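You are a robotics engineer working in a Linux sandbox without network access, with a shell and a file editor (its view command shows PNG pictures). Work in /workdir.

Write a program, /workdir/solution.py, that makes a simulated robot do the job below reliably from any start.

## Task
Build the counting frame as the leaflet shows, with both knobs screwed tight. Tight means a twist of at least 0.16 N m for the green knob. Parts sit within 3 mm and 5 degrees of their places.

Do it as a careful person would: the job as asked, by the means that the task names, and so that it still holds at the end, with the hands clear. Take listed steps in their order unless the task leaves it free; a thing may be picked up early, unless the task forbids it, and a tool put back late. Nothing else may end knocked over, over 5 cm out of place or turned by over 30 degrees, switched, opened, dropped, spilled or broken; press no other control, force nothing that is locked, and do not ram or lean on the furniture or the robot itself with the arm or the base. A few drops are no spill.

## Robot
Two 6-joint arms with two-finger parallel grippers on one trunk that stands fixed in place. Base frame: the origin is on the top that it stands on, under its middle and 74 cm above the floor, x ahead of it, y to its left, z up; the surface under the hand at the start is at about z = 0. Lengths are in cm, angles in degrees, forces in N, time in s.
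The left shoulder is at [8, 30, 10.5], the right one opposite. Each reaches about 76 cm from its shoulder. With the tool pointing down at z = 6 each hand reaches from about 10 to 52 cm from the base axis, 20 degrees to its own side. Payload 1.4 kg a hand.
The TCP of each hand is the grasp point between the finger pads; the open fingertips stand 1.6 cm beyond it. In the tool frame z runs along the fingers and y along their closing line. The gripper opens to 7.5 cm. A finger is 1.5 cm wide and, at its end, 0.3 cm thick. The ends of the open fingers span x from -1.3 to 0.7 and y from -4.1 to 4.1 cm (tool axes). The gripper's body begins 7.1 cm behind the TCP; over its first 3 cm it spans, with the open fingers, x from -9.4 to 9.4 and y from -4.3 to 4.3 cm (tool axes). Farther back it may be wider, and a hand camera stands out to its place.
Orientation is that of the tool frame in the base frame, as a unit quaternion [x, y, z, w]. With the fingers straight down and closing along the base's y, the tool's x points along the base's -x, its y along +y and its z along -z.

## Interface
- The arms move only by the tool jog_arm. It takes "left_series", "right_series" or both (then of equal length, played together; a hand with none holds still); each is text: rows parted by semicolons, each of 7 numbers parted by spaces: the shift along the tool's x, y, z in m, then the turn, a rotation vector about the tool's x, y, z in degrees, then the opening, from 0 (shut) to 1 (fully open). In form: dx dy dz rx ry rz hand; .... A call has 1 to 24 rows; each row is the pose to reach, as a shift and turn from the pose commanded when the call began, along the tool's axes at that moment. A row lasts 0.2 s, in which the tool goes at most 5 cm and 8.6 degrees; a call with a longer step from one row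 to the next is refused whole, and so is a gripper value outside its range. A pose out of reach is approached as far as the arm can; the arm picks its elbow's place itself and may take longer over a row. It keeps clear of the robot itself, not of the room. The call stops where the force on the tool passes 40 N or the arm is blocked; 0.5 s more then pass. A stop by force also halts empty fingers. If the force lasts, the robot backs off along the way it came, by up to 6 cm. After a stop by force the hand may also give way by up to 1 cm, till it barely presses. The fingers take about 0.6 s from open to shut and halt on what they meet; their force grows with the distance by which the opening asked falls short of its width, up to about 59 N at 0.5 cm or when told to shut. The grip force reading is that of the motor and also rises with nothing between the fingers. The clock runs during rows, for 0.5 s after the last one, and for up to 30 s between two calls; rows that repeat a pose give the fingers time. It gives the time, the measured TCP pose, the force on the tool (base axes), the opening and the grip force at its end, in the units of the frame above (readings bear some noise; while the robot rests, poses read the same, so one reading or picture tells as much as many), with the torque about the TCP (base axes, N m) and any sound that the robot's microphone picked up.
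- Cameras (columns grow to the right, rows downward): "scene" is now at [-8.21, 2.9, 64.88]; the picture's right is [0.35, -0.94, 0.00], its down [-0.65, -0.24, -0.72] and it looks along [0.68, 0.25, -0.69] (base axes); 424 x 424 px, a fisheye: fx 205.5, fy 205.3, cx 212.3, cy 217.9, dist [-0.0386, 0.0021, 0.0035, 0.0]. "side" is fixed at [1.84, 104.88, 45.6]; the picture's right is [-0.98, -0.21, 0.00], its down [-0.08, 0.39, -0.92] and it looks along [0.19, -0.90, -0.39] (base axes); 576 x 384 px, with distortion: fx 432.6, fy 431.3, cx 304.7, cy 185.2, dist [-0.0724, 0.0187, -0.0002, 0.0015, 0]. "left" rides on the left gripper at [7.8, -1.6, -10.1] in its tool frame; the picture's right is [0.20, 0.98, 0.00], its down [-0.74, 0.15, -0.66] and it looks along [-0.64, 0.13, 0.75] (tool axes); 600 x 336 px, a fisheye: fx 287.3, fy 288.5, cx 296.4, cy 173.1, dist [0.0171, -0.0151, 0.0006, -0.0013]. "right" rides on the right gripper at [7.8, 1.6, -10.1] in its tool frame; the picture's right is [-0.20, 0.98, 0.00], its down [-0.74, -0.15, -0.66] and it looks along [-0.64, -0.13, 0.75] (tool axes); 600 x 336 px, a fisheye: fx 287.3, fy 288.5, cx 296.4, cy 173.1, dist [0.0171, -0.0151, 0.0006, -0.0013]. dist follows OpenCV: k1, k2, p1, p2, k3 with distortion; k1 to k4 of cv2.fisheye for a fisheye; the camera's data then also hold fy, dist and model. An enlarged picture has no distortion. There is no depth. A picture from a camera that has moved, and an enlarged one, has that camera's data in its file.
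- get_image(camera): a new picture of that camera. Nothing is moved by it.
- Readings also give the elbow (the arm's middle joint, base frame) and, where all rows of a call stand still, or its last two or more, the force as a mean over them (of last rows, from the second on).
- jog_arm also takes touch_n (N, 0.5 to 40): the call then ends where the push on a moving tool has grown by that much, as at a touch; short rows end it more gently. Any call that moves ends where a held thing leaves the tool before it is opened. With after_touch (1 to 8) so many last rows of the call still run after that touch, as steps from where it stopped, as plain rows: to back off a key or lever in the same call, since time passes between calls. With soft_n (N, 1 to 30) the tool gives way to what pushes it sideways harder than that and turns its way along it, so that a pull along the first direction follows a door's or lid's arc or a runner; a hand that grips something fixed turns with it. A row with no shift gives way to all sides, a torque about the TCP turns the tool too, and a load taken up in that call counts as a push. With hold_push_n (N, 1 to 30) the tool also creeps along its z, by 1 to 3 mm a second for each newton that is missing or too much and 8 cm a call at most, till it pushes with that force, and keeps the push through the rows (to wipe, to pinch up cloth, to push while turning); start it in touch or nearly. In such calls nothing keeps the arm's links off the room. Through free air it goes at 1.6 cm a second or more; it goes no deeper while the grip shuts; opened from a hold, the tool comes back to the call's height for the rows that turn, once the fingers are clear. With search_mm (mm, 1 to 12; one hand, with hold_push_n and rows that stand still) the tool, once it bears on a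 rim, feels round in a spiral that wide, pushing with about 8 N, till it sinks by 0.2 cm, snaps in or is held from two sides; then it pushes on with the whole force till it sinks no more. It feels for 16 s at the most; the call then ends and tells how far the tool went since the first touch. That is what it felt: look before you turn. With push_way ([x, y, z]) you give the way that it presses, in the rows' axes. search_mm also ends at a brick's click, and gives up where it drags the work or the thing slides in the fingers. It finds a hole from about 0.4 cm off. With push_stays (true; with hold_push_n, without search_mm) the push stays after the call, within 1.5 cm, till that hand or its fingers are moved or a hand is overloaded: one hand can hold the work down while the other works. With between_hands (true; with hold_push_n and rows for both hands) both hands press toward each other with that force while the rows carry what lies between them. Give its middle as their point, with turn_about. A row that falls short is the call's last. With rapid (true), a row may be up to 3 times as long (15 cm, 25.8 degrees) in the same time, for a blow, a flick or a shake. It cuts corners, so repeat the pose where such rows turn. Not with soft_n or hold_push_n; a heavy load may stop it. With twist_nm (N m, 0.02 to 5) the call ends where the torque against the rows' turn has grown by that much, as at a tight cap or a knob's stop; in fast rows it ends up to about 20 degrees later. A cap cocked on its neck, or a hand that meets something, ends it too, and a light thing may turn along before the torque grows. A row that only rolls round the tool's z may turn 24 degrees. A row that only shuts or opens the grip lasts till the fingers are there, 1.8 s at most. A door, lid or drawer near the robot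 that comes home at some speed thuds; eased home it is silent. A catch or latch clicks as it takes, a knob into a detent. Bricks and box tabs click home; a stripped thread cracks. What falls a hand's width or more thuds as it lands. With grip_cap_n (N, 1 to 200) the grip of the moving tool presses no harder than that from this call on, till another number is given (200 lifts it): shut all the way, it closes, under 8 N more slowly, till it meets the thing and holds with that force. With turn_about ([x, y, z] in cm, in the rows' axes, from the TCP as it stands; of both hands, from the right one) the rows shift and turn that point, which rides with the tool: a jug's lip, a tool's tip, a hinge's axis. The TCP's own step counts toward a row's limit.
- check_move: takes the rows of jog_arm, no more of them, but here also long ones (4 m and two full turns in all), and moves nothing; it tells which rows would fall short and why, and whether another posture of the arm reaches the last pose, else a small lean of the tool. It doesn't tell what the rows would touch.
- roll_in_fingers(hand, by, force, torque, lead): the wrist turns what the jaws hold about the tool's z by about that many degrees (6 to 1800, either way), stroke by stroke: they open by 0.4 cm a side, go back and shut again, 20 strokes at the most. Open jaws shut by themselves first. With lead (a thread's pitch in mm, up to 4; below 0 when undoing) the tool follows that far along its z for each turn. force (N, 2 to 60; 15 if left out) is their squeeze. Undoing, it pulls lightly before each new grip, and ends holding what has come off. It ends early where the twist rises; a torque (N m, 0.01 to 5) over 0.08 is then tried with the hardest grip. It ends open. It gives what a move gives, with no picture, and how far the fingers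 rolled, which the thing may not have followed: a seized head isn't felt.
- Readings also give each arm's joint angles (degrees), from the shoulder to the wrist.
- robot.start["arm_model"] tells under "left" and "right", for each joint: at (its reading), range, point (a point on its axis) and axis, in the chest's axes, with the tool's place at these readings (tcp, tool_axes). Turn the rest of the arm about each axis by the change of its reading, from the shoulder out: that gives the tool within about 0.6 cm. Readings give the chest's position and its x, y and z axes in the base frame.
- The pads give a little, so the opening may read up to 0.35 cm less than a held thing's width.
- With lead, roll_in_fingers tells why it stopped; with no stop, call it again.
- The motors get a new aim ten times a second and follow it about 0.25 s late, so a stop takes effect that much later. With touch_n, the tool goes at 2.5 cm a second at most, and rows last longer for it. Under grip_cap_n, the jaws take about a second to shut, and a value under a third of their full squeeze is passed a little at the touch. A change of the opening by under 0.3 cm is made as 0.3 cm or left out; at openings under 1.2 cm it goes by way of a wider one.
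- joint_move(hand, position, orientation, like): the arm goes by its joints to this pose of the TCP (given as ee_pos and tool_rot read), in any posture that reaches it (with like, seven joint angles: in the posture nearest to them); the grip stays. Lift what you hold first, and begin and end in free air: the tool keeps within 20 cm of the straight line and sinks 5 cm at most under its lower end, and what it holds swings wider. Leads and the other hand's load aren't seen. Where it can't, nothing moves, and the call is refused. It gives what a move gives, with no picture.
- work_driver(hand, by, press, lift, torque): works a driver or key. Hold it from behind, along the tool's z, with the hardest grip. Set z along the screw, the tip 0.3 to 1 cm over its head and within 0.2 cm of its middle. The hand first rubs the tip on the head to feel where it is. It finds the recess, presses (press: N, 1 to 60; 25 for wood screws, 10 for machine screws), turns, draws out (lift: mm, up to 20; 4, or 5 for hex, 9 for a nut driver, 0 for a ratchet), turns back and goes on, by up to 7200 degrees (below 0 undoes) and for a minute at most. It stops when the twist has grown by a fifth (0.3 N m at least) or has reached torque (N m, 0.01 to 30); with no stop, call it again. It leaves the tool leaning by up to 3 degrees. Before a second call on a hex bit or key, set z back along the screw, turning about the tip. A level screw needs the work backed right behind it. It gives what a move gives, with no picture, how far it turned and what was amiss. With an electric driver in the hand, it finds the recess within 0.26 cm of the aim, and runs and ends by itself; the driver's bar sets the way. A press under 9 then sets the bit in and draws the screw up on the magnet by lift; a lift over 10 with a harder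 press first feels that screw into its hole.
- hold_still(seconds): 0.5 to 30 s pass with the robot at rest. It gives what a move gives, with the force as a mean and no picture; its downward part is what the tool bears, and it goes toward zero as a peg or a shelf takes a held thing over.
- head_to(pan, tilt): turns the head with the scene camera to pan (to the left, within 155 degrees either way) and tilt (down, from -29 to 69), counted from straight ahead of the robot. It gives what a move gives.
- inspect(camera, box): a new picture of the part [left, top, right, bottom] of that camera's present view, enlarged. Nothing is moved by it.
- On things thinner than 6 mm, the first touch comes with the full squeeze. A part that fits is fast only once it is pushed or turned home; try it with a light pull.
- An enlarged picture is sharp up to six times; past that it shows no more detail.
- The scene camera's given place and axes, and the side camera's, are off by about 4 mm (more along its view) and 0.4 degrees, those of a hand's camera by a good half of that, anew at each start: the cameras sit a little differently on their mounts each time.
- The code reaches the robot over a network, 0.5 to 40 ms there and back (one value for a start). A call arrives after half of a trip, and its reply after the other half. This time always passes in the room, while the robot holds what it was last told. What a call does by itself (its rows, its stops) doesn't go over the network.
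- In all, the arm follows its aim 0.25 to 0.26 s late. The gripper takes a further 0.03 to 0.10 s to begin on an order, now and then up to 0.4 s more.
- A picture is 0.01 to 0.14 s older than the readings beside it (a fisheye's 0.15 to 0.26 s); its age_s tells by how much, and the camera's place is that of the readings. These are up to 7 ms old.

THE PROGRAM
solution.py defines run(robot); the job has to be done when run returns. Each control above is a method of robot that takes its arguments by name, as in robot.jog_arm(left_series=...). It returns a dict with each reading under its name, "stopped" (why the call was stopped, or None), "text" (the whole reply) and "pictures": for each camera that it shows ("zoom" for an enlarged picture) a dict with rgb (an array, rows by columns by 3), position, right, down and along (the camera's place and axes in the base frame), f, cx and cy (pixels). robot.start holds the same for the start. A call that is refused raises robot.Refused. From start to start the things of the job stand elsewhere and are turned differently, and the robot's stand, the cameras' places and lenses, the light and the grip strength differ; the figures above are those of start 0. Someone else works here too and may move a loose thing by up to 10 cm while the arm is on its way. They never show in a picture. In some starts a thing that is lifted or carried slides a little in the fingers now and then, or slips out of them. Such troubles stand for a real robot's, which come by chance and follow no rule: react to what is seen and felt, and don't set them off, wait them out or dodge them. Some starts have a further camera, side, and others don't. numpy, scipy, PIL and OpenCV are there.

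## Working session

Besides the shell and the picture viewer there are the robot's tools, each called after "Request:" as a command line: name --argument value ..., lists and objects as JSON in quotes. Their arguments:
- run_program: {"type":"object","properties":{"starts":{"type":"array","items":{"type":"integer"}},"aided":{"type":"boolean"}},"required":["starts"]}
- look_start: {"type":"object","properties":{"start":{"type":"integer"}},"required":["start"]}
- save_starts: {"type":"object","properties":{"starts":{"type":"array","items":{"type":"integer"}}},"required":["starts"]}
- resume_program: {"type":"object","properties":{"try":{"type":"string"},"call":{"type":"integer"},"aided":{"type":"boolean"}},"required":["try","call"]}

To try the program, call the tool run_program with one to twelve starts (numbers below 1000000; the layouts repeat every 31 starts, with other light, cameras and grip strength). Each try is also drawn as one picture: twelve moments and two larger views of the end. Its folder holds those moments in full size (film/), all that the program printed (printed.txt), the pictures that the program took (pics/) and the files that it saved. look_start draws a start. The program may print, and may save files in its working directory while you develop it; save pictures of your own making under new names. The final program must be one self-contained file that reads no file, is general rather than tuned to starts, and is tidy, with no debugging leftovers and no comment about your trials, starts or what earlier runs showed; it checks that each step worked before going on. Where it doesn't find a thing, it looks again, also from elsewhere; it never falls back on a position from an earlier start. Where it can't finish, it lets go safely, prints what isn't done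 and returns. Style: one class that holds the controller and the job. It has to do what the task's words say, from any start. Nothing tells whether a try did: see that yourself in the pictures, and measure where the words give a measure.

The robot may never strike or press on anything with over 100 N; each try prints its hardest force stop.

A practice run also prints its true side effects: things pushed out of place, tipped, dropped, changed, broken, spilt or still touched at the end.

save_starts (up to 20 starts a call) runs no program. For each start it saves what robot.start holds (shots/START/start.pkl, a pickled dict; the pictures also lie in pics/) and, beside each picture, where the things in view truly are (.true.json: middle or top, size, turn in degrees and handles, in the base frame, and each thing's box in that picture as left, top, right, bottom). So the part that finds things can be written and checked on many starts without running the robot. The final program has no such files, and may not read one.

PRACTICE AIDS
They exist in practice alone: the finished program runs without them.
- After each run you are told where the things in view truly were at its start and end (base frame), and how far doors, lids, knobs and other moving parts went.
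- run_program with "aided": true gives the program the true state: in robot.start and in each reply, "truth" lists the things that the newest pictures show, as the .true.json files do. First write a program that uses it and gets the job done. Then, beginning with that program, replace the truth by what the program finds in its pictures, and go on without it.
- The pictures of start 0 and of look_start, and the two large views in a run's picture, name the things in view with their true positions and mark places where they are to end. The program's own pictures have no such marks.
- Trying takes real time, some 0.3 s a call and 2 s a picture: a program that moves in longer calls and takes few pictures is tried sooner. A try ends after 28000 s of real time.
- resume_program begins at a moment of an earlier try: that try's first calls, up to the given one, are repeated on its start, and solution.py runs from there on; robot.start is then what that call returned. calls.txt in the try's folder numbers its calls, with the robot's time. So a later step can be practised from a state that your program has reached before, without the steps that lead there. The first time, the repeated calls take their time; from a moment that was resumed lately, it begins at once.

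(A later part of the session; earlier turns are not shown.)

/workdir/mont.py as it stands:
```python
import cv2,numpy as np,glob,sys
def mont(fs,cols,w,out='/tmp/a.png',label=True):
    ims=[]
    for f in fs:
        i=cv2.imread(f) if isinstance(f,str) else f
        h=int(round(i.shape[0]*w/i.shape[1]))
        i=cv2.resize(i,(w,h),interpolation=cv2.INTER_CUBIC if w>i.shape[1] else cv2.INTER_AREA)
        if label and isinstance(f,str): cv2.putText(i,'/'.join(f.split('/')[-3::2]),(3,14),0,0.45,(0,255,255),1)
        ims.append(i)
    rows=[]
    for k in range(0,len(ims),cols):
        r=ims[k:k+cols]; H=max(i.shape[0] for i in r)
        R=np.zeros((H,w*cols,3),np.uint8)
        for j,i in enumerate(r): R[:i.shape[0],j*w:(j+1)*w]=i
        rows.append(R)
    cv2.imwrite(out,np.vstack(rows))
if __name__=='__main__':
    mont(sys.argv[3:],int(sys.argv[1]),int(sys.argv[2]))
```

Request:
run_program --starts '[28,6]' --aided true

```text
start 28: the program ran to its end; ended at 1215 s after 798 calls; force stops 0; side effects: none; picture: runs/030_start28/film.png
truly, at the start (base frame, cm): counting frame base middle [14.3, 13.8, 9.3], turned 6.0 degrees; wooden rod middle [43.5, 8.6, 8.5], turned -106.0 degrees; wooden rod middle [42.3, 4.3, 8.5], turned -106.0 degrees; wooden rod middle [41.1, -0.1, 8.5], turned -106.0 degrees; red wooden bead middle [29.8, 52.9, 1.8], turned -106.0 degrees; red wooden bead middle [21.9, 48.4, 1.8], turned -106.0 degrees; yellow wooden bead middle [25.3, 60.8, 1.8], turned -106.0 degrees; yellow wooden bead middle [34.2, 45.0, 1.8], turned -106.0 degrees; yellow wooden bead middle [31.5, 59.0, 1.8], turned -106.0 degrees; blue wooden bead middle [23.6, 54.6, 1.8], turned -106.0 degrees; blue wooden bead middle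 [28.1, 46.7, 1.8], turned -106.0 degrees; blue wooden bead middle [37.7, 57.3, 1.8], turned -106.0 degrees; blue wooden bead middle [35.9, 51.2, 1.8], turned -106.0 degrees; top rail middle [33.3, 33.4, 0.9], turned -180.0 degrees; green knob middle [34.6, 16.3, 1.2], turned -16.0 degrees; green knob middle [46.0, 23.5, 1.2], turned 43.0 degrees
truly, at the end (base frame, cm): counting frame base middle [16.0, 12.4, 9.3], turned 20.0 degrees; wooden rod middle [20.7, 14.1, 8.7], turned -131.0 degrees; wooden rod middle [11.3, 10.6, 8.7], turned -146.0 degrees; wooden rod middle [16.0, 12.4, 8.7], turned -129.0 degrees; red wooden bead middle [11.3, 10.7, 6.7], turned 134.0 degrees; red wooden bead middle [11.4, 10.6, 4.1], turned 118.0 degrees; yellow wooden bead middle [16.0, 12.3, 4.1], turned 132.0 degrees; yellow wooden bead middle [16.0, 12.4, 9.3], turned 179.0 degrees; yellow wooden bead middle [16.1, 12.4, 6.7], turned 135.0 degrees; blue wooden bead middle [20.7, 14.1, 6.7], turned 179.0 degrees; blue wooden bead middle [20.7, 14.2, 4.1], turned -168.0 degrees; blue wooden bead middle [20.7, 14.1, 11.9], turned 179.0 degrees; blue wooden bead middle [20.7, 14.2, 9.3], turned -180.0 degrees; top rail middle [16.1, 12.4, 16.7], turned 20.0 degrees; green knob middle [25.2, 15.8, 19.3], turned -56.0 degrees; green knob middle [6.8, 9.0, 19.3], turned -73.0 degrees
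.  -0.1] F [-1.7, -2.0, -4.1]
  [784] see left f287 base:0.60/15 [-0.02  0.05 -0.  ] knob 1:0.75/31 [-0.01  0.03 -0.04]
  [784] shows left knob 1 [ 0.75 31.  ]
  done knob 1: true [25.2, 15.8, 19.3] yaw -56.0 tilt 0 | est-true [ 0.34  0.17 -0.02] lean 0.0
  [785] glide [0.13 0.04 0.04] rot [-0.1 -0.1 -0.1] F [-2.1, 0.4, -2.7]
  [787] travel left  [-140.   14.   62.   80.   88.   -3.] 3.2
  [798] see scene f661 base:0.65/228 [0.09 0.16 0.  ] knob 1:0.69/20 [0.09 0.19 0.01]
  [798] see scene f206 base:0.53/71 [0.   0.01 0.  ] knob 1:0.76/12 [0.   0.01 0.  ]
  [798] see scene f401 
  [798] see scene f461 base:0.65/158 [-0.01 -0.    0.  ] knob 1:0.85/14 [-0.01 -0.    0.  ]
  [798] see scene f374 base:0.92/8 [-0.  0.  0.] knob 1:0.94/5 [-0.  0.  0.]
  [798] see scene f520 
  [798] see scene f580 base:0.73/112 [-0.  0.  0.] knob 1:0.78/17 [-0.  0.  0.]
  [798] see scene f494 base:0.90/48 [-0. -0.  0.] knob 1:0.83/15 [-0. -0.  0.]
SURVEY wanting []
     base: true [16.0, 12.4, 9.3] yaw 20.0 tilt 0 | est-true [0.48 0.17 0.  ] lean 0.0
     rod 1: true [16.0, 12.4, 8.7] yaw -129.0 tilt 0 | est-true [ 0.49  0.18 -0.01] lean 0.2
     rod 2: true [11.3, 10.6, 8.7] yaw -146.0 tilt 0 | est-true [ 0.5   0.26 -0.  ] lean 0.1
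     rod 3: true [20.7, 14.1, 8.7] yaw -131.0 tilt 0 | est-true [ 0.5   0.21 -0.01] lean 0.1
     red 1: true [11.4, 10.6, 4.1] yaw 118.0 tilt 0 | est-true [ 0.4   0.25 -0.05] lean 0.0
     red 2: true [11.3, 10.7, 6.7] yaw 134.0 tilt 0 | est-true [ 0.42  0.22 -0.03] lean 0.0
     yellow 3: true [16.0, 12.3, 4.1] yaw 132.0 tilt 0 | est-true [ 0.5   0.22 -0.05] lean 0.0
     yellow 1: true [16.0, 12.4, 9.3] yaw 179.0 tilt 0 | est-true [ 0.45  0.25 -0.  ] lean 0.0
     yellow 2: true [16.1, 12.4, 6.7] yaw 135.0 tilt 0 | est-true [ 0.45  0.17 -0.04] lean 0.0
     blue 1: true [20.7, 14.2, 4.1] yaw -168.0 tilt 0 | est-true [ 0.52  0.16 -0.01] lean 0.0
     blue 2: true [20.7, 14.1, 6.7] yaw 179.0 tilt 0 | est-true [ 0.45  0.25 -0.01] lean 0.0
     blue 3: true [20.7, 14.2, 9.3] yaw -180.0 tilt 0 | est-true [ 0.44  0.17 -0.01] lean 0.0
     blue 4: true [20.7, 14.1, 11.9] yaw 179.0 tilt 0 | est-true [0.45 0.23 0.02] lean 0.0
     rail: true [16.1, 12.4, 16.7] yaw 20.0 tilt 0 | est-true [ 0.4   0.2  -0.03] lean 0.0
     knob 1: true [25.2, 15.8, 19.3] yaw -56.0 tilt 0 | est-true [ 0.49  0.15 -0.01] lean 0.0
     knob 2: true [6.8, 9.0, 19.3] yaw -73.0 tilt 0 | est-true [0.48 0.17 0.02] lean 0.0
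The counting frame is built.
real time 1243 calls 798 t 1213.6

start 6: the program ran to its end; ended at 820 s after 516 calls; force stops 0; side effects: none; picture: runs/030_start6/film.png
truly, at the start (base frame, cm): counting frame base middle [22.1, 16.9, 9.3], turned 15.0 degrees; wooden rod middle [35.5, 0.2, 8.5], turned -61.0 degrees; wooden rod middle [37.7, -3.8, 8.5], turned -61.0 degrees; wooden rod middle [39.9, -7.7, 8.5], turned -61.0 degrees; red wooden bead middle [24.6, 50.7, 1.8], turned -74.0 degrees; red wooden bead middle [20.2, 42.7, 1.8], turned -74.0 degrees; yellow wooden bead middle [16.6, 55.0, 1.8], turned -74.0 degrees; yellow wooden bead middle [32.5, 46.3, 1.8], turned -74.0 degrees; yellow wooden bead middle [22.8, 56.8, 1.8], turned -74.0 degrees; blue wooden bead middle [18.4, 48.9, 1.8], turned -74.0 degrees; blue wooden bead middle [26.3, 44.5, 1.8], turned -74.0 degrees; blue wooden bead middle [28.9, 58.6, 1.8], turned -74.0 degrees; blue wooden bead middle [30.7, 52.4, 1.8], turned -74.0 degrees; top rail middle [42.0, 18.7, 0.9], turned 76.0 degrees; green knob middle [16.5, -9.9, 1.2], turned 136.0 degrees; green knob middle [18.4, 1.4, 1.2], turned -112.0 degrees
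truly, at the end (base frame, cm): counting frame base middle [22.0, 16.7, 9.3], turned 16.0 degrees; wooden rod middle [22.0, 16.7, 8.7], turned -29.0 degrees; wooden rod middle [26.9, 18.1, 8.7], turned -17.0 degrees; wooden rod middle [17.2, 15.3, 8.7], turned 16.0 degrees; red wooden bead middle [17.2, 15.3, 4.1], turned 156.0 degrees; red wooden bead middle [17.2, 15.3, 6.7], turned 156.0 degrees; yellow wooden bead middle [22.0, 16.7, 6.7], turned -178.0 degrees; yellow wooden bead middle [22.0, 16.7, 9.3], turned -134.0 degrees; yellow wooden bead middle [22.0, 16.7, 4.1], turned -148.0 degrees; blue wooden bead middle [26.9, 18.1, 11.9], turned -163.0 degrees; blue wooden bead middle [26.8, 18.1, 4.1], turned -147.0 degrees; blue wooden bead middle [26.9, 18.1, 9.3], turned -133.0 degrees; blue wooden bead middle [26.9, 18.1, 6.7], turned -145.0 degrees; top rail middle [22.0, 16.7, 16.7], turned -164.0 degrees; green knob middle [31.4, 19.4, 19.3], turned 134.0 degrees; green knob middle [12.6, 14.0, 19.3], turned -137.0 degrees
 F [0.4, -1.9, -2.7]
  [502] see left f287 base:0.70/12 [ 0.05 -0.04  0.  ] knob 2:0.65/30 [ 0.03  0.01 -0.01]
  [502] shows left knob 2 [ 0.65 30.  ]
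  done knob 2: true [31.4, 19.4, 19.3] yaw 134.0 tilt 0 | est-true [ 0.15 -0.04  0.  ] lean 0.0
  [503] glide [-0.04  0.01  0.24] rot [-0.1 -0.4 -0.2] F [-3.4, -0.3, -5.7]
  [505] travel left  [-139.   15.   61.   79.   92.    2.] 3.5
  [516] see scene f694 base:0.70/170 [ 0.47 -0.25 -0.  ] knob 2:0.84/19 [ 0.46 -0.2  -0.02]
  [516] see scene f206 base:0.55/50 [0.   0.01 0.  ] knob 2:0.60/12 [0.   0.01 0.  ]
  [516] see scene f402 
  [516] see scene f466 base:0.71/113 [ 0.  0. -0.] knob 2:0.86/8 [ 0.  0. -0.]
  [516] see scene f386 base:0.74/14 [ 0. -0. -0.] knob 2:0.87/12 [0. 0. 0.]
  [516] see scene f528 
  [516] see scene f590 base:0.78/108 [ 0. -0. -0.] knob 2:0.86/16 [ 0. -0. -0.]
  [516] see scene f505 base:0.69/40 [ 0. -0. -0.] knob 2:0.86/14 [ 0. -0. -0.]
SURVEY wanting []
     base: true [22.0, 16.7, 9.3] yaw 16.0 tilt 0 | est-true [ 0.08 -0.14 -0.  ] lean 0.0
     rail: true [22.0, 16.7, 16.7] yaw -164.0 tilt 0 | est-true [ 0.06 -0.15 -0.03] lean 0.0
     rod 1: true [22.0, 16.7, 8.7] yaw -29.0 tilt 0 | est-true [ 0.09 -0.13  0.01] lean 0.1
     rod 2: true [17.2, 15.3, 8.7] yaw 16.0 tilt 0 | est-true [ 0.13 -0.15 -0.  ] lean 0.1
     rod 3: true [26.9, 18.1, 8.7] yaw -17.0 tilt 0 | est-true [ 0.05 -0.13  0.01] lean 0.6
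     red 1: true [17.2, 15.3, 4.1] yaw 156.0 tilt 0 | est-true [-0.01 -0.11  0.02] lean 0.0
     red 2: true [17.2, 15.3, 6.7] yaw 156.0 tilt 0 | est-true [-0.   -0.12  0.03] lean 0.0
     yellow 1: true [22.0, 16.7, 6.7] yaw -178.0 tilt 0 | est-true [ 0.07 -0.11 -0.  ] lean 0.0
     yellow 2: true [22.0, 16.7, 9.3] yaw -134.0 tilt 0 | est-true [ 0.09 -0.19  0.02] lean 0.0
     yellow 3: true [22.0, 16.7, 4.1] yaw -148.0 tilt 0 | est-true [ 0.09 -0.18  0.  ] lean 0.0
     blue 1: true [26.9, 18.1, 11.9] yaw -163.0 tilt 0 | est-true [ 0.04 -0.14  0.03] lean 0.0
     blue 2: true [26.8, 18.1, 4.1] yaw -147.0 tilt 0 | est-true [ 0.04 -0.15  0.  ] lean 0.0
     blue 3: true [26.9, 18.1, 6.7] yaw -145.0 tilt 0 | est-true [ 0.13 -0.13  0.04] lean 0.0
     blue 4: true [26.9, 18.1, 9.3] yaw -133.0 tilt 0 | est-true [ 0.05 -0.12  0.03] lean 0.0
     knob 1: true [12.6, 14.0, 19.3] yaw -137.0 tilt 0 | est-true [ 0.07 -0.21  0.04] lean 0.0
     knob 2: true [31.4, 19.4, 19.3] yaw 134.0 tilt 0 | est-true [ 0.09 -0.09 -0.02] lean 0.0
The counting frame is built.
real time 782 calls 516 t 818.5
```

```bash
cd /workdir; for r in 030_start28 030_start6; do echo $r; grep -E "Setback|^==|!!" runs/$r/printed.txt | cut -c1-200; done
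```

```text
030_start28
== shift_base() real 19: call 19 t=22.8
== fit_rod('rod', -5.0, 0.7) real 49: call 39 t=60.2
== fit_rod('rod', 0.0, 0.7) real 115: call 80 t=129.4
== fit_rod('rod', 5.0, 0.7) real 160: call 112 t=171.1
== thread_bead('red', -5.0, 4.1) real 198: call 140 t=210.3
  [167] !! None ['heard: thud']
== thread_bead('red', -5.0, 6.7) real 238: call 170 t=254.0
== thread_bead('yellow', 0.0, 4.1) real 295: call 206 t=312.4
  [237] !! None ['heard: thud']
== thread_bead('yellow', 0.0, 6.7) real 341: call 240 t=361.1
Setback: the yellow 2 is not where it was.
== shift_base() real 359: call 254 t=377.1
== thread_bead('yellow', 0.0, 6.7) real 360: call 254 t=377.1
== thread_bead('yellow', 0.0, 9.3) real 410: call 286 t=437.8
== thread_bead('blue', 5.0, 4.1) real 445: call 310 t=472.4
  [338] !! None ['heard: thud']
== thread_bead('blue', 5.0, 6.7) real 493: call 341 t=517.7
== thread_bead('blue', 5.0, 9.3) real 547: call 376 t=570.7
== thread_bead('blue', 5.0, 11.899999999999999) real 605: call 412 t=624.6
== fit_rail('rail', 0.0, 15.8) real 653: call 445 t=669.7
Setback: the rail does not go in.
== fit_rail('rail', 0.0, 15.8) real 864: call 570 t=864.9
Setback: the rail does not go in.
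== shift_base() real 1009: call 657 t=982.8
== fit_rail('rail', 0.0, 15.8) real 1010: call 657 t=982.8
== start_knob('knob', -9.8, 19.3) real 1085: call 702 t=1061.8
== start_knob('knob', 9.8, 19.3) real 1165: call 746 t=1143.1
030_start6
== shift_base() real 23: call 22 t=26.8
== fit_rod('rod', -5.0, 0.7) real 24: call 22 t=26.8
== fit_rod('rod', 0.0, 0.7) real 74: call 59 t=87.5
== fit_rod('rod', 5.0, 0.7) real 126: call 95 t=150.1
== thread_bead('red', -5.0, 4.1) real 178: call 133 t=207.7
  [157] !! None ['heard: thud']
== thread_bead('red', -5.0, 6.7) real 218: call 160 t=252.7
  [191] !! None ['heard: thud']
== thread_bead('yellow', 0.0, 4.1) real 269: call 193 t=306.9
  [223] !! None ['heard: thud']
== thread_bead('yellow', 0.0, 6.7) real 310: call 225 t=351.4
  [246] !! None ['heard: thud']
== thread_bead('yellow', 0.0, 9.3) real 343: call 248 t=384.3
== thread_bead('blue', 5.0, 4.1) real 380: call 273 t=422.6
  [295] !! None ['heard: thud']
== thread_bead('blue', 5.0, 6.7) real 414: call 297 t=459.8
  [322] !! None ['heard: thud']
== thread_bead('blue', 5.0, 9.3) real 456: call 324 t=497.0
== thread_bead('blue', 5.0, 11.899999999999999) real 504: call 356 t=547.9
== fit_rail('rail', 0.0, 15.8) real 563: call 390 t=605.4
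== start_knob('knob', -9.8, 19.3) real 608: call 416 t=645.6
== start_knob('knob', 9.8, 19.3) real 696: call 463 t=731.2
```

```bash
cd /workdir; awk '/== fit_rail/{c++} c==1' runs/030_start28/printed.txt | cut -c1-230 | head -90
```

```text
== fit_rail('rail', 0.0, 15.8) real 653: call 445 t=669.7
APPROACH left rail [33.31 33.73  2.11] tilt 14
  [446] travel left [0.11 0.01 0.11] rot [ 0.1  0.1 -0.2] [ -8.  -3. 120.  49.  87. -10.] 2.2
  [447] confirm left ['rail'] 0.91/164 | 0.91/164 [-0.  0. -0.]
  [448] glide [0.06 0.02 0.09] rot [-0.   0.  -0.1] F [0.6, -0.5, 2.7]
  [449] confirm left ['rail'] 0.89/180 | 0.88/180 [-0. -0. -0.]
  [450] glide [0.06 0.03 0.2 ] rot [ 0.  -0.2  0.3] F [0.1, -1.4, 2.9]
  [450] at rail: true [33.3, 33.4, 0.9] yaw -180.0 tilt 0 | est-true [ 0.46  0.33 -0.05] lean 0.0
  [451] see left f287 rail:0.85/192 [-0.  0. -0.]
  [453] glide [-0.04  0.02 -0.02] rot [-0.1  0.5  0. ] F [-0.6, -0.4, -4.8]
  [454] confirm left ['rail'] 0.73/143 | 0.74/142 [-0.02  0.02 -0.06]
  [454] taken: width 3.13 grip [0.11 0.   2.21] rail: true [33.3, 33.4, 4.0] yaw -180.0 tilt 1 | est-true [ 0.43  0.37 -0.04] lean 0.8
  [456] travel left [-0.22 -0.18  0.  ] rot [-0.1  0.4  0. ] [ 70.  18.  98.  59.  74. -72.] 7.1
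  [457] confirm left ['rail'] 0.81/143 | 0.82/145 [ 0.19 -0.09  0.05]
  [458] glide [-0.17 -0.11  0.22] rot [ 0.1  0.3 -0.1] F [0.8, 1.1, 2.6]
  [460] glide [-0.02 -0.2   0.22] rot [-0.1 -0.2 -0.4] F [-1.7, -0.6, -2.9]
  [461] see left f287 base:0.62/102 [-0.01  0.01 -0.  ] rail:0.86/172 [ 0.01 -0.    0.01]
APPROACH right rail [17.23 -3.63  1.79] tilt 43
  [464] travel left  [-140.   14.   62.   81.   89.   -3.] 4.6
  [466] travel right [-0.11  0.17  0.01] rot [ 0.1  0.3 -0.1] [ 81. -24. 145.  24. 116.  34.] 4.1
  [467] confirm right ['rail'] 0.85/136 | 0.85/138 [0.04 0.05 0.01]
  [468] glide [-0.05  0.07  0.1 ] rot [ 0.4 -0.  -0.1] F [-1.5, 0.3, 2.8]
  [469] confirm right ['rail'] 0.69/177 | 0.73/177 [-0.02 -0.01 -0.01]
  [470] glide [0.   0.11 0.17] rot [0.3 0.  0. ] F [-1.5, 0.1, 3.9]
  [470] at rail: true [17.6, -3.3, 0.9] yaw 40.0 tilt 0 | est-true [ 0.25  0.23 -0.05] lean 0.0
  [471] see right f287 base:0.21/136 [-0.  0. -0.] rail:0.66/184 [ 0.    0.01 -0.  ]
  [473] glide [-0.11 -0.43 -0.45] rot [-1.2  0.5  0.3] F [-0.3, 0.9, -4.5]
  [474] confirm right ['rail'] 0.68/171 | 0.66/172 [-0.06  0.03 -0.1 ]
  [474] taken: width 3.16 grip [0.83 0.01 1.88] rail: true [17.4, -3.6, 3.5] yaw 41.0 tilt 1 | est-true [0.24 0.22 0.03] lean 2.0
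  [475] travel right [-0.2  -0.18 -0.29] rot [-0.6  0.7  0.2] [ 87.  24.  56.  77. 126.  58.] 4.5
  [476] confirm right ['rail', 'base'] 0.68/172 0.00/0 | 0.65/179 0.00/0 | 0.68/172 0.00/0 [-0.   -0.01 -0.03] [ 0.  0. -0.]
  [477] confirm scene ['base'] 0.62/166 | 0.62/166 [ 0.05 -0.01  0.  ]
  [482] settle x4 0.23 -> 0.11
  [483] see right f287 rail:0.69/171 [ 0. -0. -0.]
  [484] see right f383 base:0.96/34 [-0.   -0.01 -0.  ] rail:0.68/227 [-0.08  0.09  0.3 ]
  [485] see scene f656 base:0.63/157 [ 0.01  0.02 -0.  ] rail:0.32/63 [ 0.03  0.01 -0.  ]
  [485] poised rail: true [16.4, 12.0, 20.2] yaw 22.0 tilt 2 | est-true [0.01 0.24 0.  ] lean 1.1 | base  est-true [ 0.27  0.36 -0.  ] lean 0.0
  [486] nod short 0.95 F [-0.2, -4.8, 1.0] rail: true [16.5, 12.2, 19.5] yaw 22.0 tilt 1 | est-true [-0.05  0.25 -0.12] lean 0.3
  [487] glide [-0.09 -0.07 -0.07] rot [-0.6  0.   0.1] F [0.2, -2.2, -1.8]
  [488] confirm right ['rail', 'base'] 0.65/173 0.00/0 | 0.68/171 0.00/0 | 0.65/173 0.00/0 [ 0. -0. -0.] [-0. -0. -0.]
  [489] confirm scene ['base'] 0.62/173 | 0.62/173 [ 0.02  0.01 -0.  ]
  [494] settle x4 0.20 -> 0.13
  [495] see right f287 rail:0.66/173 [-0.02  0.02  0.  ]
  [496] see right f410 base:0.96/32 [-0. -0. -0.] rail:0.68/235 [0.09 0.01 0.19]
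  [497] see scene f658 base:0.66/157 [-0.    0.01  0.  ] rail:0.33/62 [-0.    0.03 -0.03]
  [499] settle x2 0.11 -> 0.06
  [500] see right f287 rail:0.65/173 [ 0. -0. -0.]
  [501] see right f407 base:0.96/32 [-0. -0. -0.] rail:0.64/234 [-0.03  0.02  0.02]
  [502] see scene f658 base:0.64/154 [-0.  0. -0.] rail:0.33/66 [-0.02 -0.    0.  ]
  [502] poised rail: true [16.5, 11.9, 20.4] yaw 22.0 tilt 2 | est-true [-0.11  0.23  0.02] lean 1.4 | base  est-true [ 0.28  0.37 -0.  ] lean 0.0
  [503] nod short 0.94 F [-1.1, -6.9, -1.1] rail: true [16.6, 12.3, 19.5] yaw 22.0 tilt 1 | est-true [-0.03  0.19 -0.11] lean 0.4
  [504] glide [ 0.04 -0.02 -0.03] rot [-0.2  0.  -0. ] F [0.1, -8.7, -7.1]
  [505] confirm right ['rail', 'base'] 0.64/171 0.00/0 | 0.63/185 0.00/0 | 0.63/171 0.00/0 [ 0. -0. -0.] [-0. -0. -0.]
  [506] confirm scene ['base'] 0.62/175 | 0.62/175 [ 0.01 -0.01 -0.  ]
  [509] settle x2 0.16 -> 0.03
  [510] see right f287 rail:0.60/171 [ 0. -0. -0.]
  [511] see right f390 base:0.96/32 [-0. -0. -0.] rail:0.56/230 [0.01 0.03 0.12]
  [512] see scene f659 base:0.62/154 [-0.02 -0.01 -0.  ] rail:0.31/64 [-0.01 -0.01 -0.01]
  [512] poised rail: true [16.3, 12.0, 20.2] yaw 22.0 tilt 2 | est-true [-0.07  0.14  0.1 ] lean 1.3 | base  est-true [ 0.27  0.35 -0.  ] lean 0.0
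  [513] nod short 1.06 F [-0.2, -6.1, 0.9] rail: true [16.3, 12.1, 19.5] yaw 22.0 tilt 1 | est-true [-0.07  0.25 -0.1 ] lean 0.2
  [514] glide [-0.02  0.03 -0.03] rot [-0.3  0.  -0. ] F [-0.1, -8.0, -7.7]
  [515] confirm right ['rail', 'base'] 0.56/171 0.00/0 | 0.67/176 0.00/0 | 0.56/171 0.00/0 [ 0.04  0.   -0.01] [-0. -0. -0.]
  [516] confirm scene ['base'] 0.61/167 | 0.61/167 [ 0.02  0.   -0.  ]
  [519] settle x2 0.20 -> 0.03
  [520] see right f287 rail:0.67/170 [ 0.  0. -0.]
  [521] see right f399 base:0.96/31 [-0. -0. -0.] rail:0.70/234 [0.04 0.03 0.15]
  [522] see scene f656 base:0.66/155 [-0.02 -0.02 -0.  ] rail:0.31/64 [-0.07 -0.03  0.01]
  [522] poised rail: true [16.9, 12.1, 20.3] yaw 22.0 tilt 2 | est-true [-0.24  0.09  0.1 ] lean 1.5 | base  est-true [ 0.27  0.33 -0.  ] lean 0.0
  [523] nod short 0.90 F [0.0, -8.1, -0.9] rail: true [17.0, 12.4, 19.5] yaw 22.0 tilt 1 | est-true [-0.17  0.12 -0.04] lean 0.6
  [524] glide [ 0.02 -0.06  0.06] rot [-0.4  0.   0.1] F [-0.9, -6.7, -6.2]
  [525] confirm right ['rail', 'base'] 0.67/170 0.00/0 | 0.65/176 0.00/0 | 0.67/170 0.00/0 [ 0. -0. -0.] [-0. -0.  0.]
  [526] confirm scene ['base'] 0.63/181 | 0.63/181 [ 0.02  0.02 -0.  ]
  [531] settle x4 0.05 -> 0.21
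  [532] see right f287 rail:0.69/170 [-0.01  0.05  0.15]
  [533] see right f422 base:0.95/34 [ 0.01 -0.01 -0.  ] rail:0.70/237 [ 0.06  0.   -0.03]
  [534] see scene f658 base:0.71/155 [-0.01 -0.01 -0.  ] rail:0.42/65 [-0.02 -0.04  0.03]
  [537] settle x3 0.18 -> 0.05
  [538] see right f287 rail:0.65/170 [ 0. -0. -0.]
  [539] see right f410 base:0.96/32 [ 0. -0. -0.] rail:0.73/235 [-0.    0.   -0.02]
  [540] see scene f658 base:0.68/157 [-0. -0.  0.] rail:0.38/66 [-0.02 -0.01  0.01]
  [540] poised rail: true [16.7, 11.8, 20.3] yaw 22.0 tilt 2 | est-true [-0.15  0.09  0.18] lean 1.4 | base  est-true [ 0.29  0.32 -0.  ] lean 0.0
  [541] nod short 0.80 F [0.4, -9.0, -2.4] rail: true [16.9, 12.1, 19.5] yaw 22.0 tilt 0 | est-true [-0.19  0.14 -0.03] lean 0.5
  [542] glide [ 0.02 -0.12  0.02] rot [-0.1  0.  -0. ] F [0.0, -9.7, -6.4]
  [543] confirm right ['rail', 'base'] 0.66/170 0.00/0 | 0.66/170 0.00/0 | 0.66/170 0.00/0 [-0.02  0.03  0.02] [ 0.02 -0.05 -0.  ]
  [544] confirm scene ['base'] 0.64/181 | 0.65/182 [-0.01  0.07 -0.  ]
  [547] settle x2 0.08 -> 0.04
  [548] see right f287 rail:0.61/170 [ 0. -0. -0.]
  [549] see right f390 base:0.95/32 [-0. -0. -0.] rail:0.59/229 [ 0.06 -0.01  0.07]
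  [550] see scene f657 base:0.64/155 [-0.01 -0.01 -0.  ] rail:0.33/57 [-0.02 -0.   -0.01]
  [551] settle x1 0.10 -> 0.04
```

```bash
cd /workdir; ls runs/030_start28/ov_048*; python3 mont.py 2 800 runs/030_start28/ov_0483_right.jpg runs/030_start28/ov_0484_right.jpg runs/030_start28/ov_0485_scene.jpg runs/030_start28/ov_0477_scene.jpg
```

```text
runs/030_start28/ov_0483_right.jpg
runs/030_start28/ov_0484_right.jpg
runs/030_start28/ov_0485_scene.jpg
runs/030_start28/ov_0488_right.jpg
runs/030_start28/ov_0489_scene.jpg
```

View /tmp/a.png

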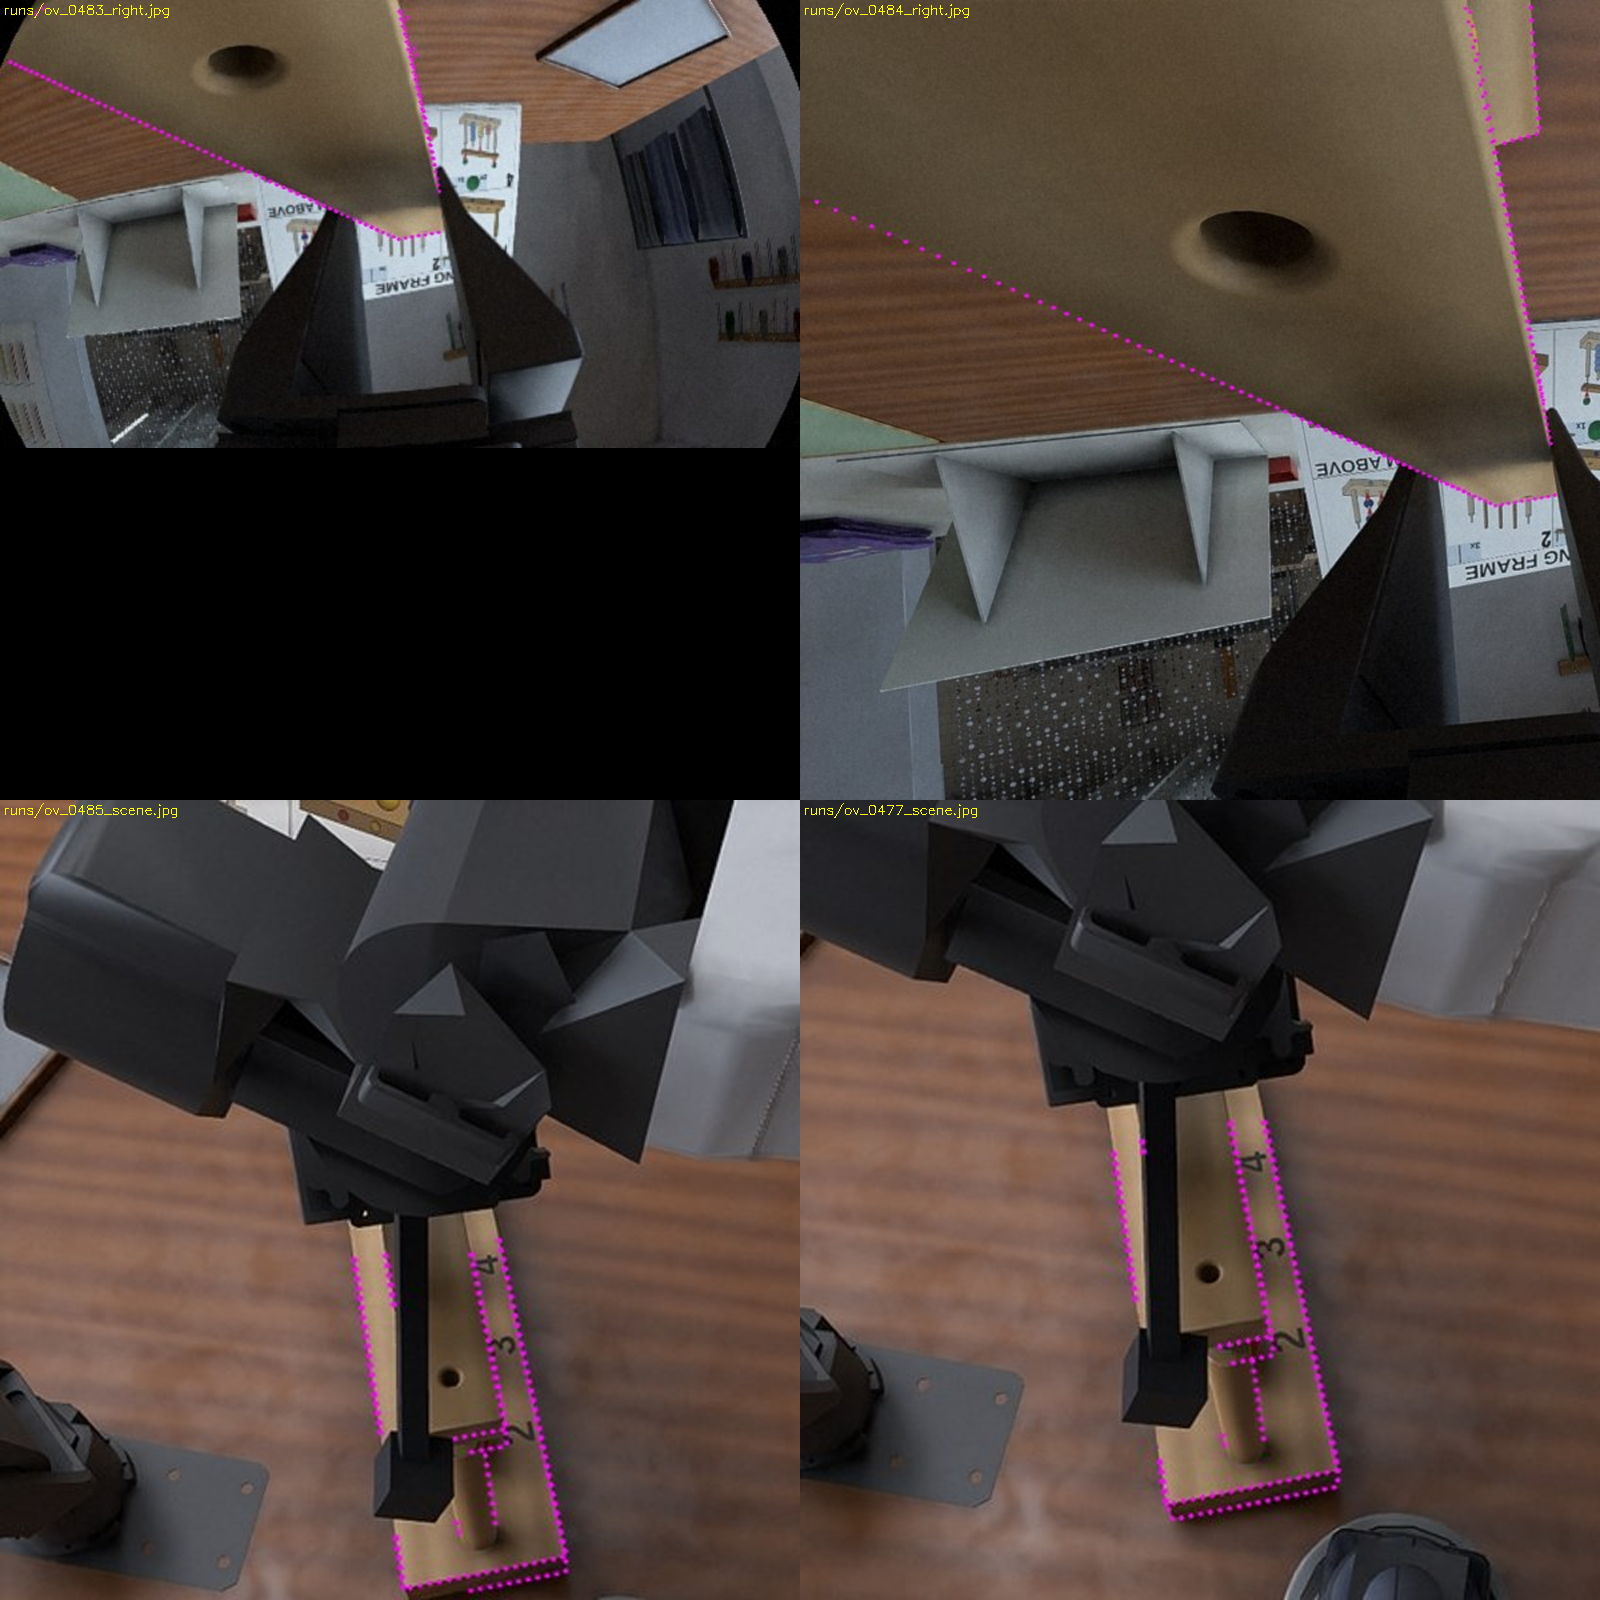

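```bash
cd /workdir; awk '/== fit_rail/{c++} c==3' runs/030_start28/printed.txt | cut -c1-230 | head -50; cat t32.py; cat t34.py
```

```text
== fit_rail('rail', 0.0, 15.8) real 1010: call 657 t=982.8
APPROACH right rail [17.37 -3.32  1.89] tilt 35
  [659] travel right [0.02 0.34 0.27] rot [ 0.5 -0.1 -0.3] [ 78. -18. 138.  29. 109.  33.] 5.3
  [660] confirm right ['rail'] 0.77/145 | 0.78/145 [ 0.   -0.02  0.  ]
  [661] glide [0.22 0.25 0.43] rot [ 0.8 -0.4  0.1] F [-1.5, 0.9, 2.8]
  [662] confirm right ['rail'] 0.80/159 | 0.82/160 [ 0. -0.  0.]
  [663] glide [0.14 0.3  0.33] rot [ 0.6 -0.6  0. ] F [-1.8, 0.1, 4.0]
  [667] settle x4 0.23 -> 0.13
  [668] nod short 0.15 F [-0.4, -1.2, 1.3] rail: true [17.7, -3.2, 0.9] yaw 40.0 tilt 0 | est-true [ 0.22  0.32 -0.05] lean 0.0
  [668] at rail: true [17.7, -3.2, 0.9] yaw 40.0 tilt 0 | est-true [ 0.22  0.32 -0.05] lean 0.0
  [669] see right f287 base:0.13/127 [-0.01  0.    0.  ] rail:0.70/187 [-0.01 -0.   -0.  ]
  [671] glide [-0.   -0.45 -0.31] rot [-1.4  0.1  0.1] F [-1.8, 0.2, -4.1]
  [672] confirm right ['rail'] 0.75/154 | 0.77/154 [-0.08  0.05 -0.05]
  [672] taken: width 3.13 grip [0.8  0.01 2.07] rail: true [17.5, -3.5, 3.7] yaw 41.0 tilt 1 | est-true [ 0.24  0.33 -0.01] lean 1.5
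  [673] travel right [-0.12 -0.21 -0.14] rot [-0.6  0.7 -0.1] [ 83.  32.  40.  88. 117.  56.] 4.6
  [674] confirm right ['rail', 'base'] 0.62/154 0.79/12 | 0.64/155 0.79/12 | 0.62/154 0.84/12 [0.16 0.03 0.21] [-0.05 -0.07 -0.  ]
  [675] confirm scene ['base'] 0.69/204 | 0.69/203 [0.05 0.05 0.  ]
  [680] settle x4 0.38 -> 0.06
  [681] see right f287 base:0.91/12 [ 0. -0. -0.] rail:0.64/154 [-0.1   0.07  0.04]
  [682] see right f507 base:0.94/48 [-0.  0.  0.] rail:0.70/295 [-0.02 -0.   -0.  ]
  [683] see scene f656 base:0.65/172 [0.01 0.01 0.  ] rail:0.38/64 [ 0.02  0.02 -0.01]
  [684] settle x1 0.19 -> 0.03
  [685] see right f287 base:0.88/14 [ 0. -0.  0.] rail:0.62/154 [0.01 0.01 0.03]
  [686] see right f521 base:0.94/48 [-0.  0.  0.] rail:0.70/298 [-0.   -0.   -0.01]
  [687] see scene f656 base:0.65/173 [0.   0.01 0.  ] rail:0.35/64 [-0.  0.  0.]
  [687] poised rail: true [16.5, 12.0, 20.1] yaw 22.0 tilt 1 | est-true [-0.15  0.18  0.03] lean 0.9 | base  est-true [ 0.2   0.31 -0.  ] lean 0.0
  [688] nod short 0.74 F [0.2, -9.6, -2.7] rail: true [16.7, 12.3, 19.5] yaw 22.0 tilt 0 | est-true [-0.18  0.16 -0.09] lean 0.4
  [689] glide [ 0.03 -0.06 -0.07] rot [-0.3 -0.  -0. ] F [-0.3, -9.7, -8.1]
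  [690] confirm right ['rail', 'base'] 0.46/156 0.86/12 | 0.64/156 0.86/12 | 0.46/156 0.89/12 [0.1  0.03 0.05] [-0.02 -0.03 -0.  ]
  [691] confirm scene ['base'] 0.66/188 | 0.66/188 [ 0.05  0.04 -0.  ]
  [693] settle x1 0.05 -> 0.03
  [694] see right f287 base:0.82/12 [ 0. -0. -0.] rail:0.63/157 [-0.03  0.06  0.07]
  [695] see right f541 base:0.94/46 [0. 0. 0.] rail:0.70/315 [-0.01  0.   -0.  ]
  [696] see scene f658 base:0.66/166 [-0.    0.01 -0.  ] rail:0.39/70 [ 0.02  0.03 -0.02]
  [696] poised rail: true [16.1, 11.8, 20.2] yaw 23.0 tilt 2 | est-true [0.27 0.37 0.01] lean 1.1 | base  est-true [ 0.22  0.33 -0.  ] lean 0.0
  [697] nod short -0.11 F [-0.5, -5.9, -3.3] rail: true [16.2, 12.0, 18.2] yaw 22.0 tilt 2 | est-true [ 0.32  0.34 -0.02] lean 2.2
  [698] glide [ 0.06 -0.01  0.26] rot [ 0.4 -0.3 -0.2] F [-0.1, 7.3, 4.8]
  [699] see right f287 base:0.46/50 [ 0. -0. -0.] rail:0.61/155 [0.01 0.   0.05]
  [701] glide [-0.05  0.15  0.17] rot [0.2 0.1 0. ] F [0.7, -8.3, -6.1]
  [702] see right f287 base:0.75/25 [-0.12 -0.03  0.  ] rail:0.62/146 [-0.13 -0.01 -0.  ]
  [702] shows right rail [  0.62 146.  ]
  done rail: true [16.2, 12.0, 16.7] yaw 22.0 tilt 0 | est-true [ 0.1   0.32 -0.05] lean 0.0
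== start_knob('knob', -9.8, 19.3) real 1085: call 702 t=1061.8
APPROACH left knob 2 [45.74 23.86  2.09] tilt 27
  [705] travel right  [-142.   14.   62.   78.   88.   -3.] 5.3
  [707] travel left [ 0.05 -0.1   0.13] rot [-0.2 -0.2 -0.5] [  8.  11. 109.  34.  85.  -9.] 3.8
  [708] confirm left ['knob 2'] 0.64/29 | 0.64/29 [-0.   -0.01  0.  ]
  [709] glide [ 0.08 -0.05  0.24] rot [0.1 0.  0. ] F [1.1, 0.5, 2.5]
  [710] confirm left ['knob 2'] 0.65/33 | 0.65/33 [-0.  0.  0.]
  [711] glide [ 0.12 -0.07  0.26] rot [-0.  -0.2 -0. ] F [-0.1, 0.1, 3.7]
from harness import *
import glob
def load(f):
    d=pickle.load(open(f,'rb')); b=Dev.__new__(Dev); b.__dict__.update(d); b.shots=False; b.dump=False
    v=d['_view']; pic=dict(rgb=v['rgb'],right=v['given'][:3,0],down=v['given'][:3,1],along=v['given'][:3,2],position=v['given'][:3,3],f=v['focal'][0],fy=v['focal'][1],cx=v['centre'][0],cy=v['centre'][1])
    if v['fisheye'] is not None: pic.update(model='fisheye',dist=v['fisheye'])
    return b,b.make_view(v['eye'],pic)
if __name__=='__main__':
  for n in (94,131,161,197,226,259,290,325,355,386,420,458,492,531,763):
    b,v=load(f'runs/022_start0/tr_{n:04d}.pkl')
    new=b.fitted()[-1]; ck=pickle.load(open(f'runs/022_start0/ck_{max(c for c in (57,94,131,161,197,226,259,290,325,355,386,420,458,492,725) if c<n)}.pkl','rb'))
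    new=[k for k in b.fitted() if ck['things'][k]['parent']!='base'][0]
    s=b.snapshot(); sup=b.track(v); out=f'{n} {new} {np.round(sup.get(new,(0,0)),2)}'
    k=b.things[new]['kind']
    if k in COLOURS:
        b.restore(s); b.put('ph',k,pose([0,0,2.6])@b.things[new]['pose'],[.1,.1,.05,0,0,0],'base'); out+=f' phantom {np.round(b.track(v).get("ph",(0,0)),2)}'
    print(out)
"""single-step tracker test: how far do things jump when the prior is right / loosened and disturbed"""
import sys,glob,pickle,importlib,time,numpy as np
np.set_printoptions(precision=2,suppress=True,linewidth=170)
def load(C,f):
    d=pickle.load(open(f,'rb')); b=C.FrameBuilder.__new__(C.FrameBuilder); b.__dict__.update(d)
    v=d['_view']; pic=dict(rgb=v['rgb'],right=v['given'][:3,0],down=v['given'][:3,1],along=v['given'][:3,2],position=v['given'][:3,3],f=v['focal'][0],fy=v['focal'][1],cx=v['centre'][0],cy=v['centre'][1])
    if v['fisheye'] is not None: pic.update(model='fisheye',dist=v['fisheye'])
    return b,b.make_view(v['eye'],pic)
def files(runs):
    out=[]
    for r in runs:
        for f in sorted(glob.glob(f'runs/{r}/tr_*.pkl')):
            n=int(f[-8:-4])
            if r=='029_start28' and n>449: continue
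            d=pickle.load(open(f,'rb'))
            if '_doubts' in d and 'base' in d['_doubts'] or d['_view']['eye']=='scene' and any(a['held'] for a in d['arms'].values()): out.append(f)
    return out
if __name__=='__main__':
    C=importlib.import_module(sys.argv[1])
    try: fs=pickle.load(open('/tmp/fs.pkl','rb'))
    except Exception: fs=files(['029_start28','029_start17','029_start1','029_start4','028_start10','028_start3']); pickle.dump(fs,open('/tmp/fs.pkl','wb'))
    fs=fs[::3]+['runs/029_start28/tr_0449.pkl']; res=[]; t0=time.time()
    for f in fs:
        b,v=load(C,f); rng=np.random.default_rng(int(f[-8:-4])); s=b.snapshot(); held=[a['held'] for a in b.arms.values() if a['held']]
        def rel():
            return C.inverse(b.where(v['eye']+' eye'))@b.where('base'), (C.inverse(b.where('base'))@b.where(held[0]))[:3,3] if held else np.zeros(3)
        def dist(a,c): return np.linalg.norm(C.carry(a,[[-9.8,0,10],[9.8,0,10]])-C.carry(c,[[-9.8,0,10],[9.8,0,10]]),axis=1).max()
        r0=rel(); sup=b.track(v); r1=rel(); b.restore(s)
        b.things['base']['pose']=b.things['base']['pose']@C.upright([*rng.normal(size=2)*.6,0],rng.normal()*2); b.loosen('base',C.NUDGE); sup2=b.track(v); r2=rel()
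        res.append((f,v['eye']=='scene',dist(r0[0],r1[0]),np.linalg.norm(r0[1]-r1[1]),dist(r1[0],r2[0]),*sup.get('base',(0,0)),*sup2.get('base',(0,0))))
    pickle.dump(res,open(f'/tmp/res_{sys.argv[1]}.pkl','wb'))
    a=np.array([r[1:] for r in res],float)
    for sc in(0,1):
        x=a[(a[:,0]==sc)&(a[:,5]>=20)]; print(sys.argv[1],'scene' if sc else 'hand',len(x),'jump',np.percentile(x[:,1],[50,90,100]),'held',np.percentile(x[:,2],[50,90,100]),'disturbed',np.percentile(x[:,3],[50,75,90,100]),'>.3:',(x[:,3]>.3).sum(),'support',np.percentile(x[:,4],[0,10,50]),np.median(x[:,5]))
    print(res[-1],time.time()-t0)
```

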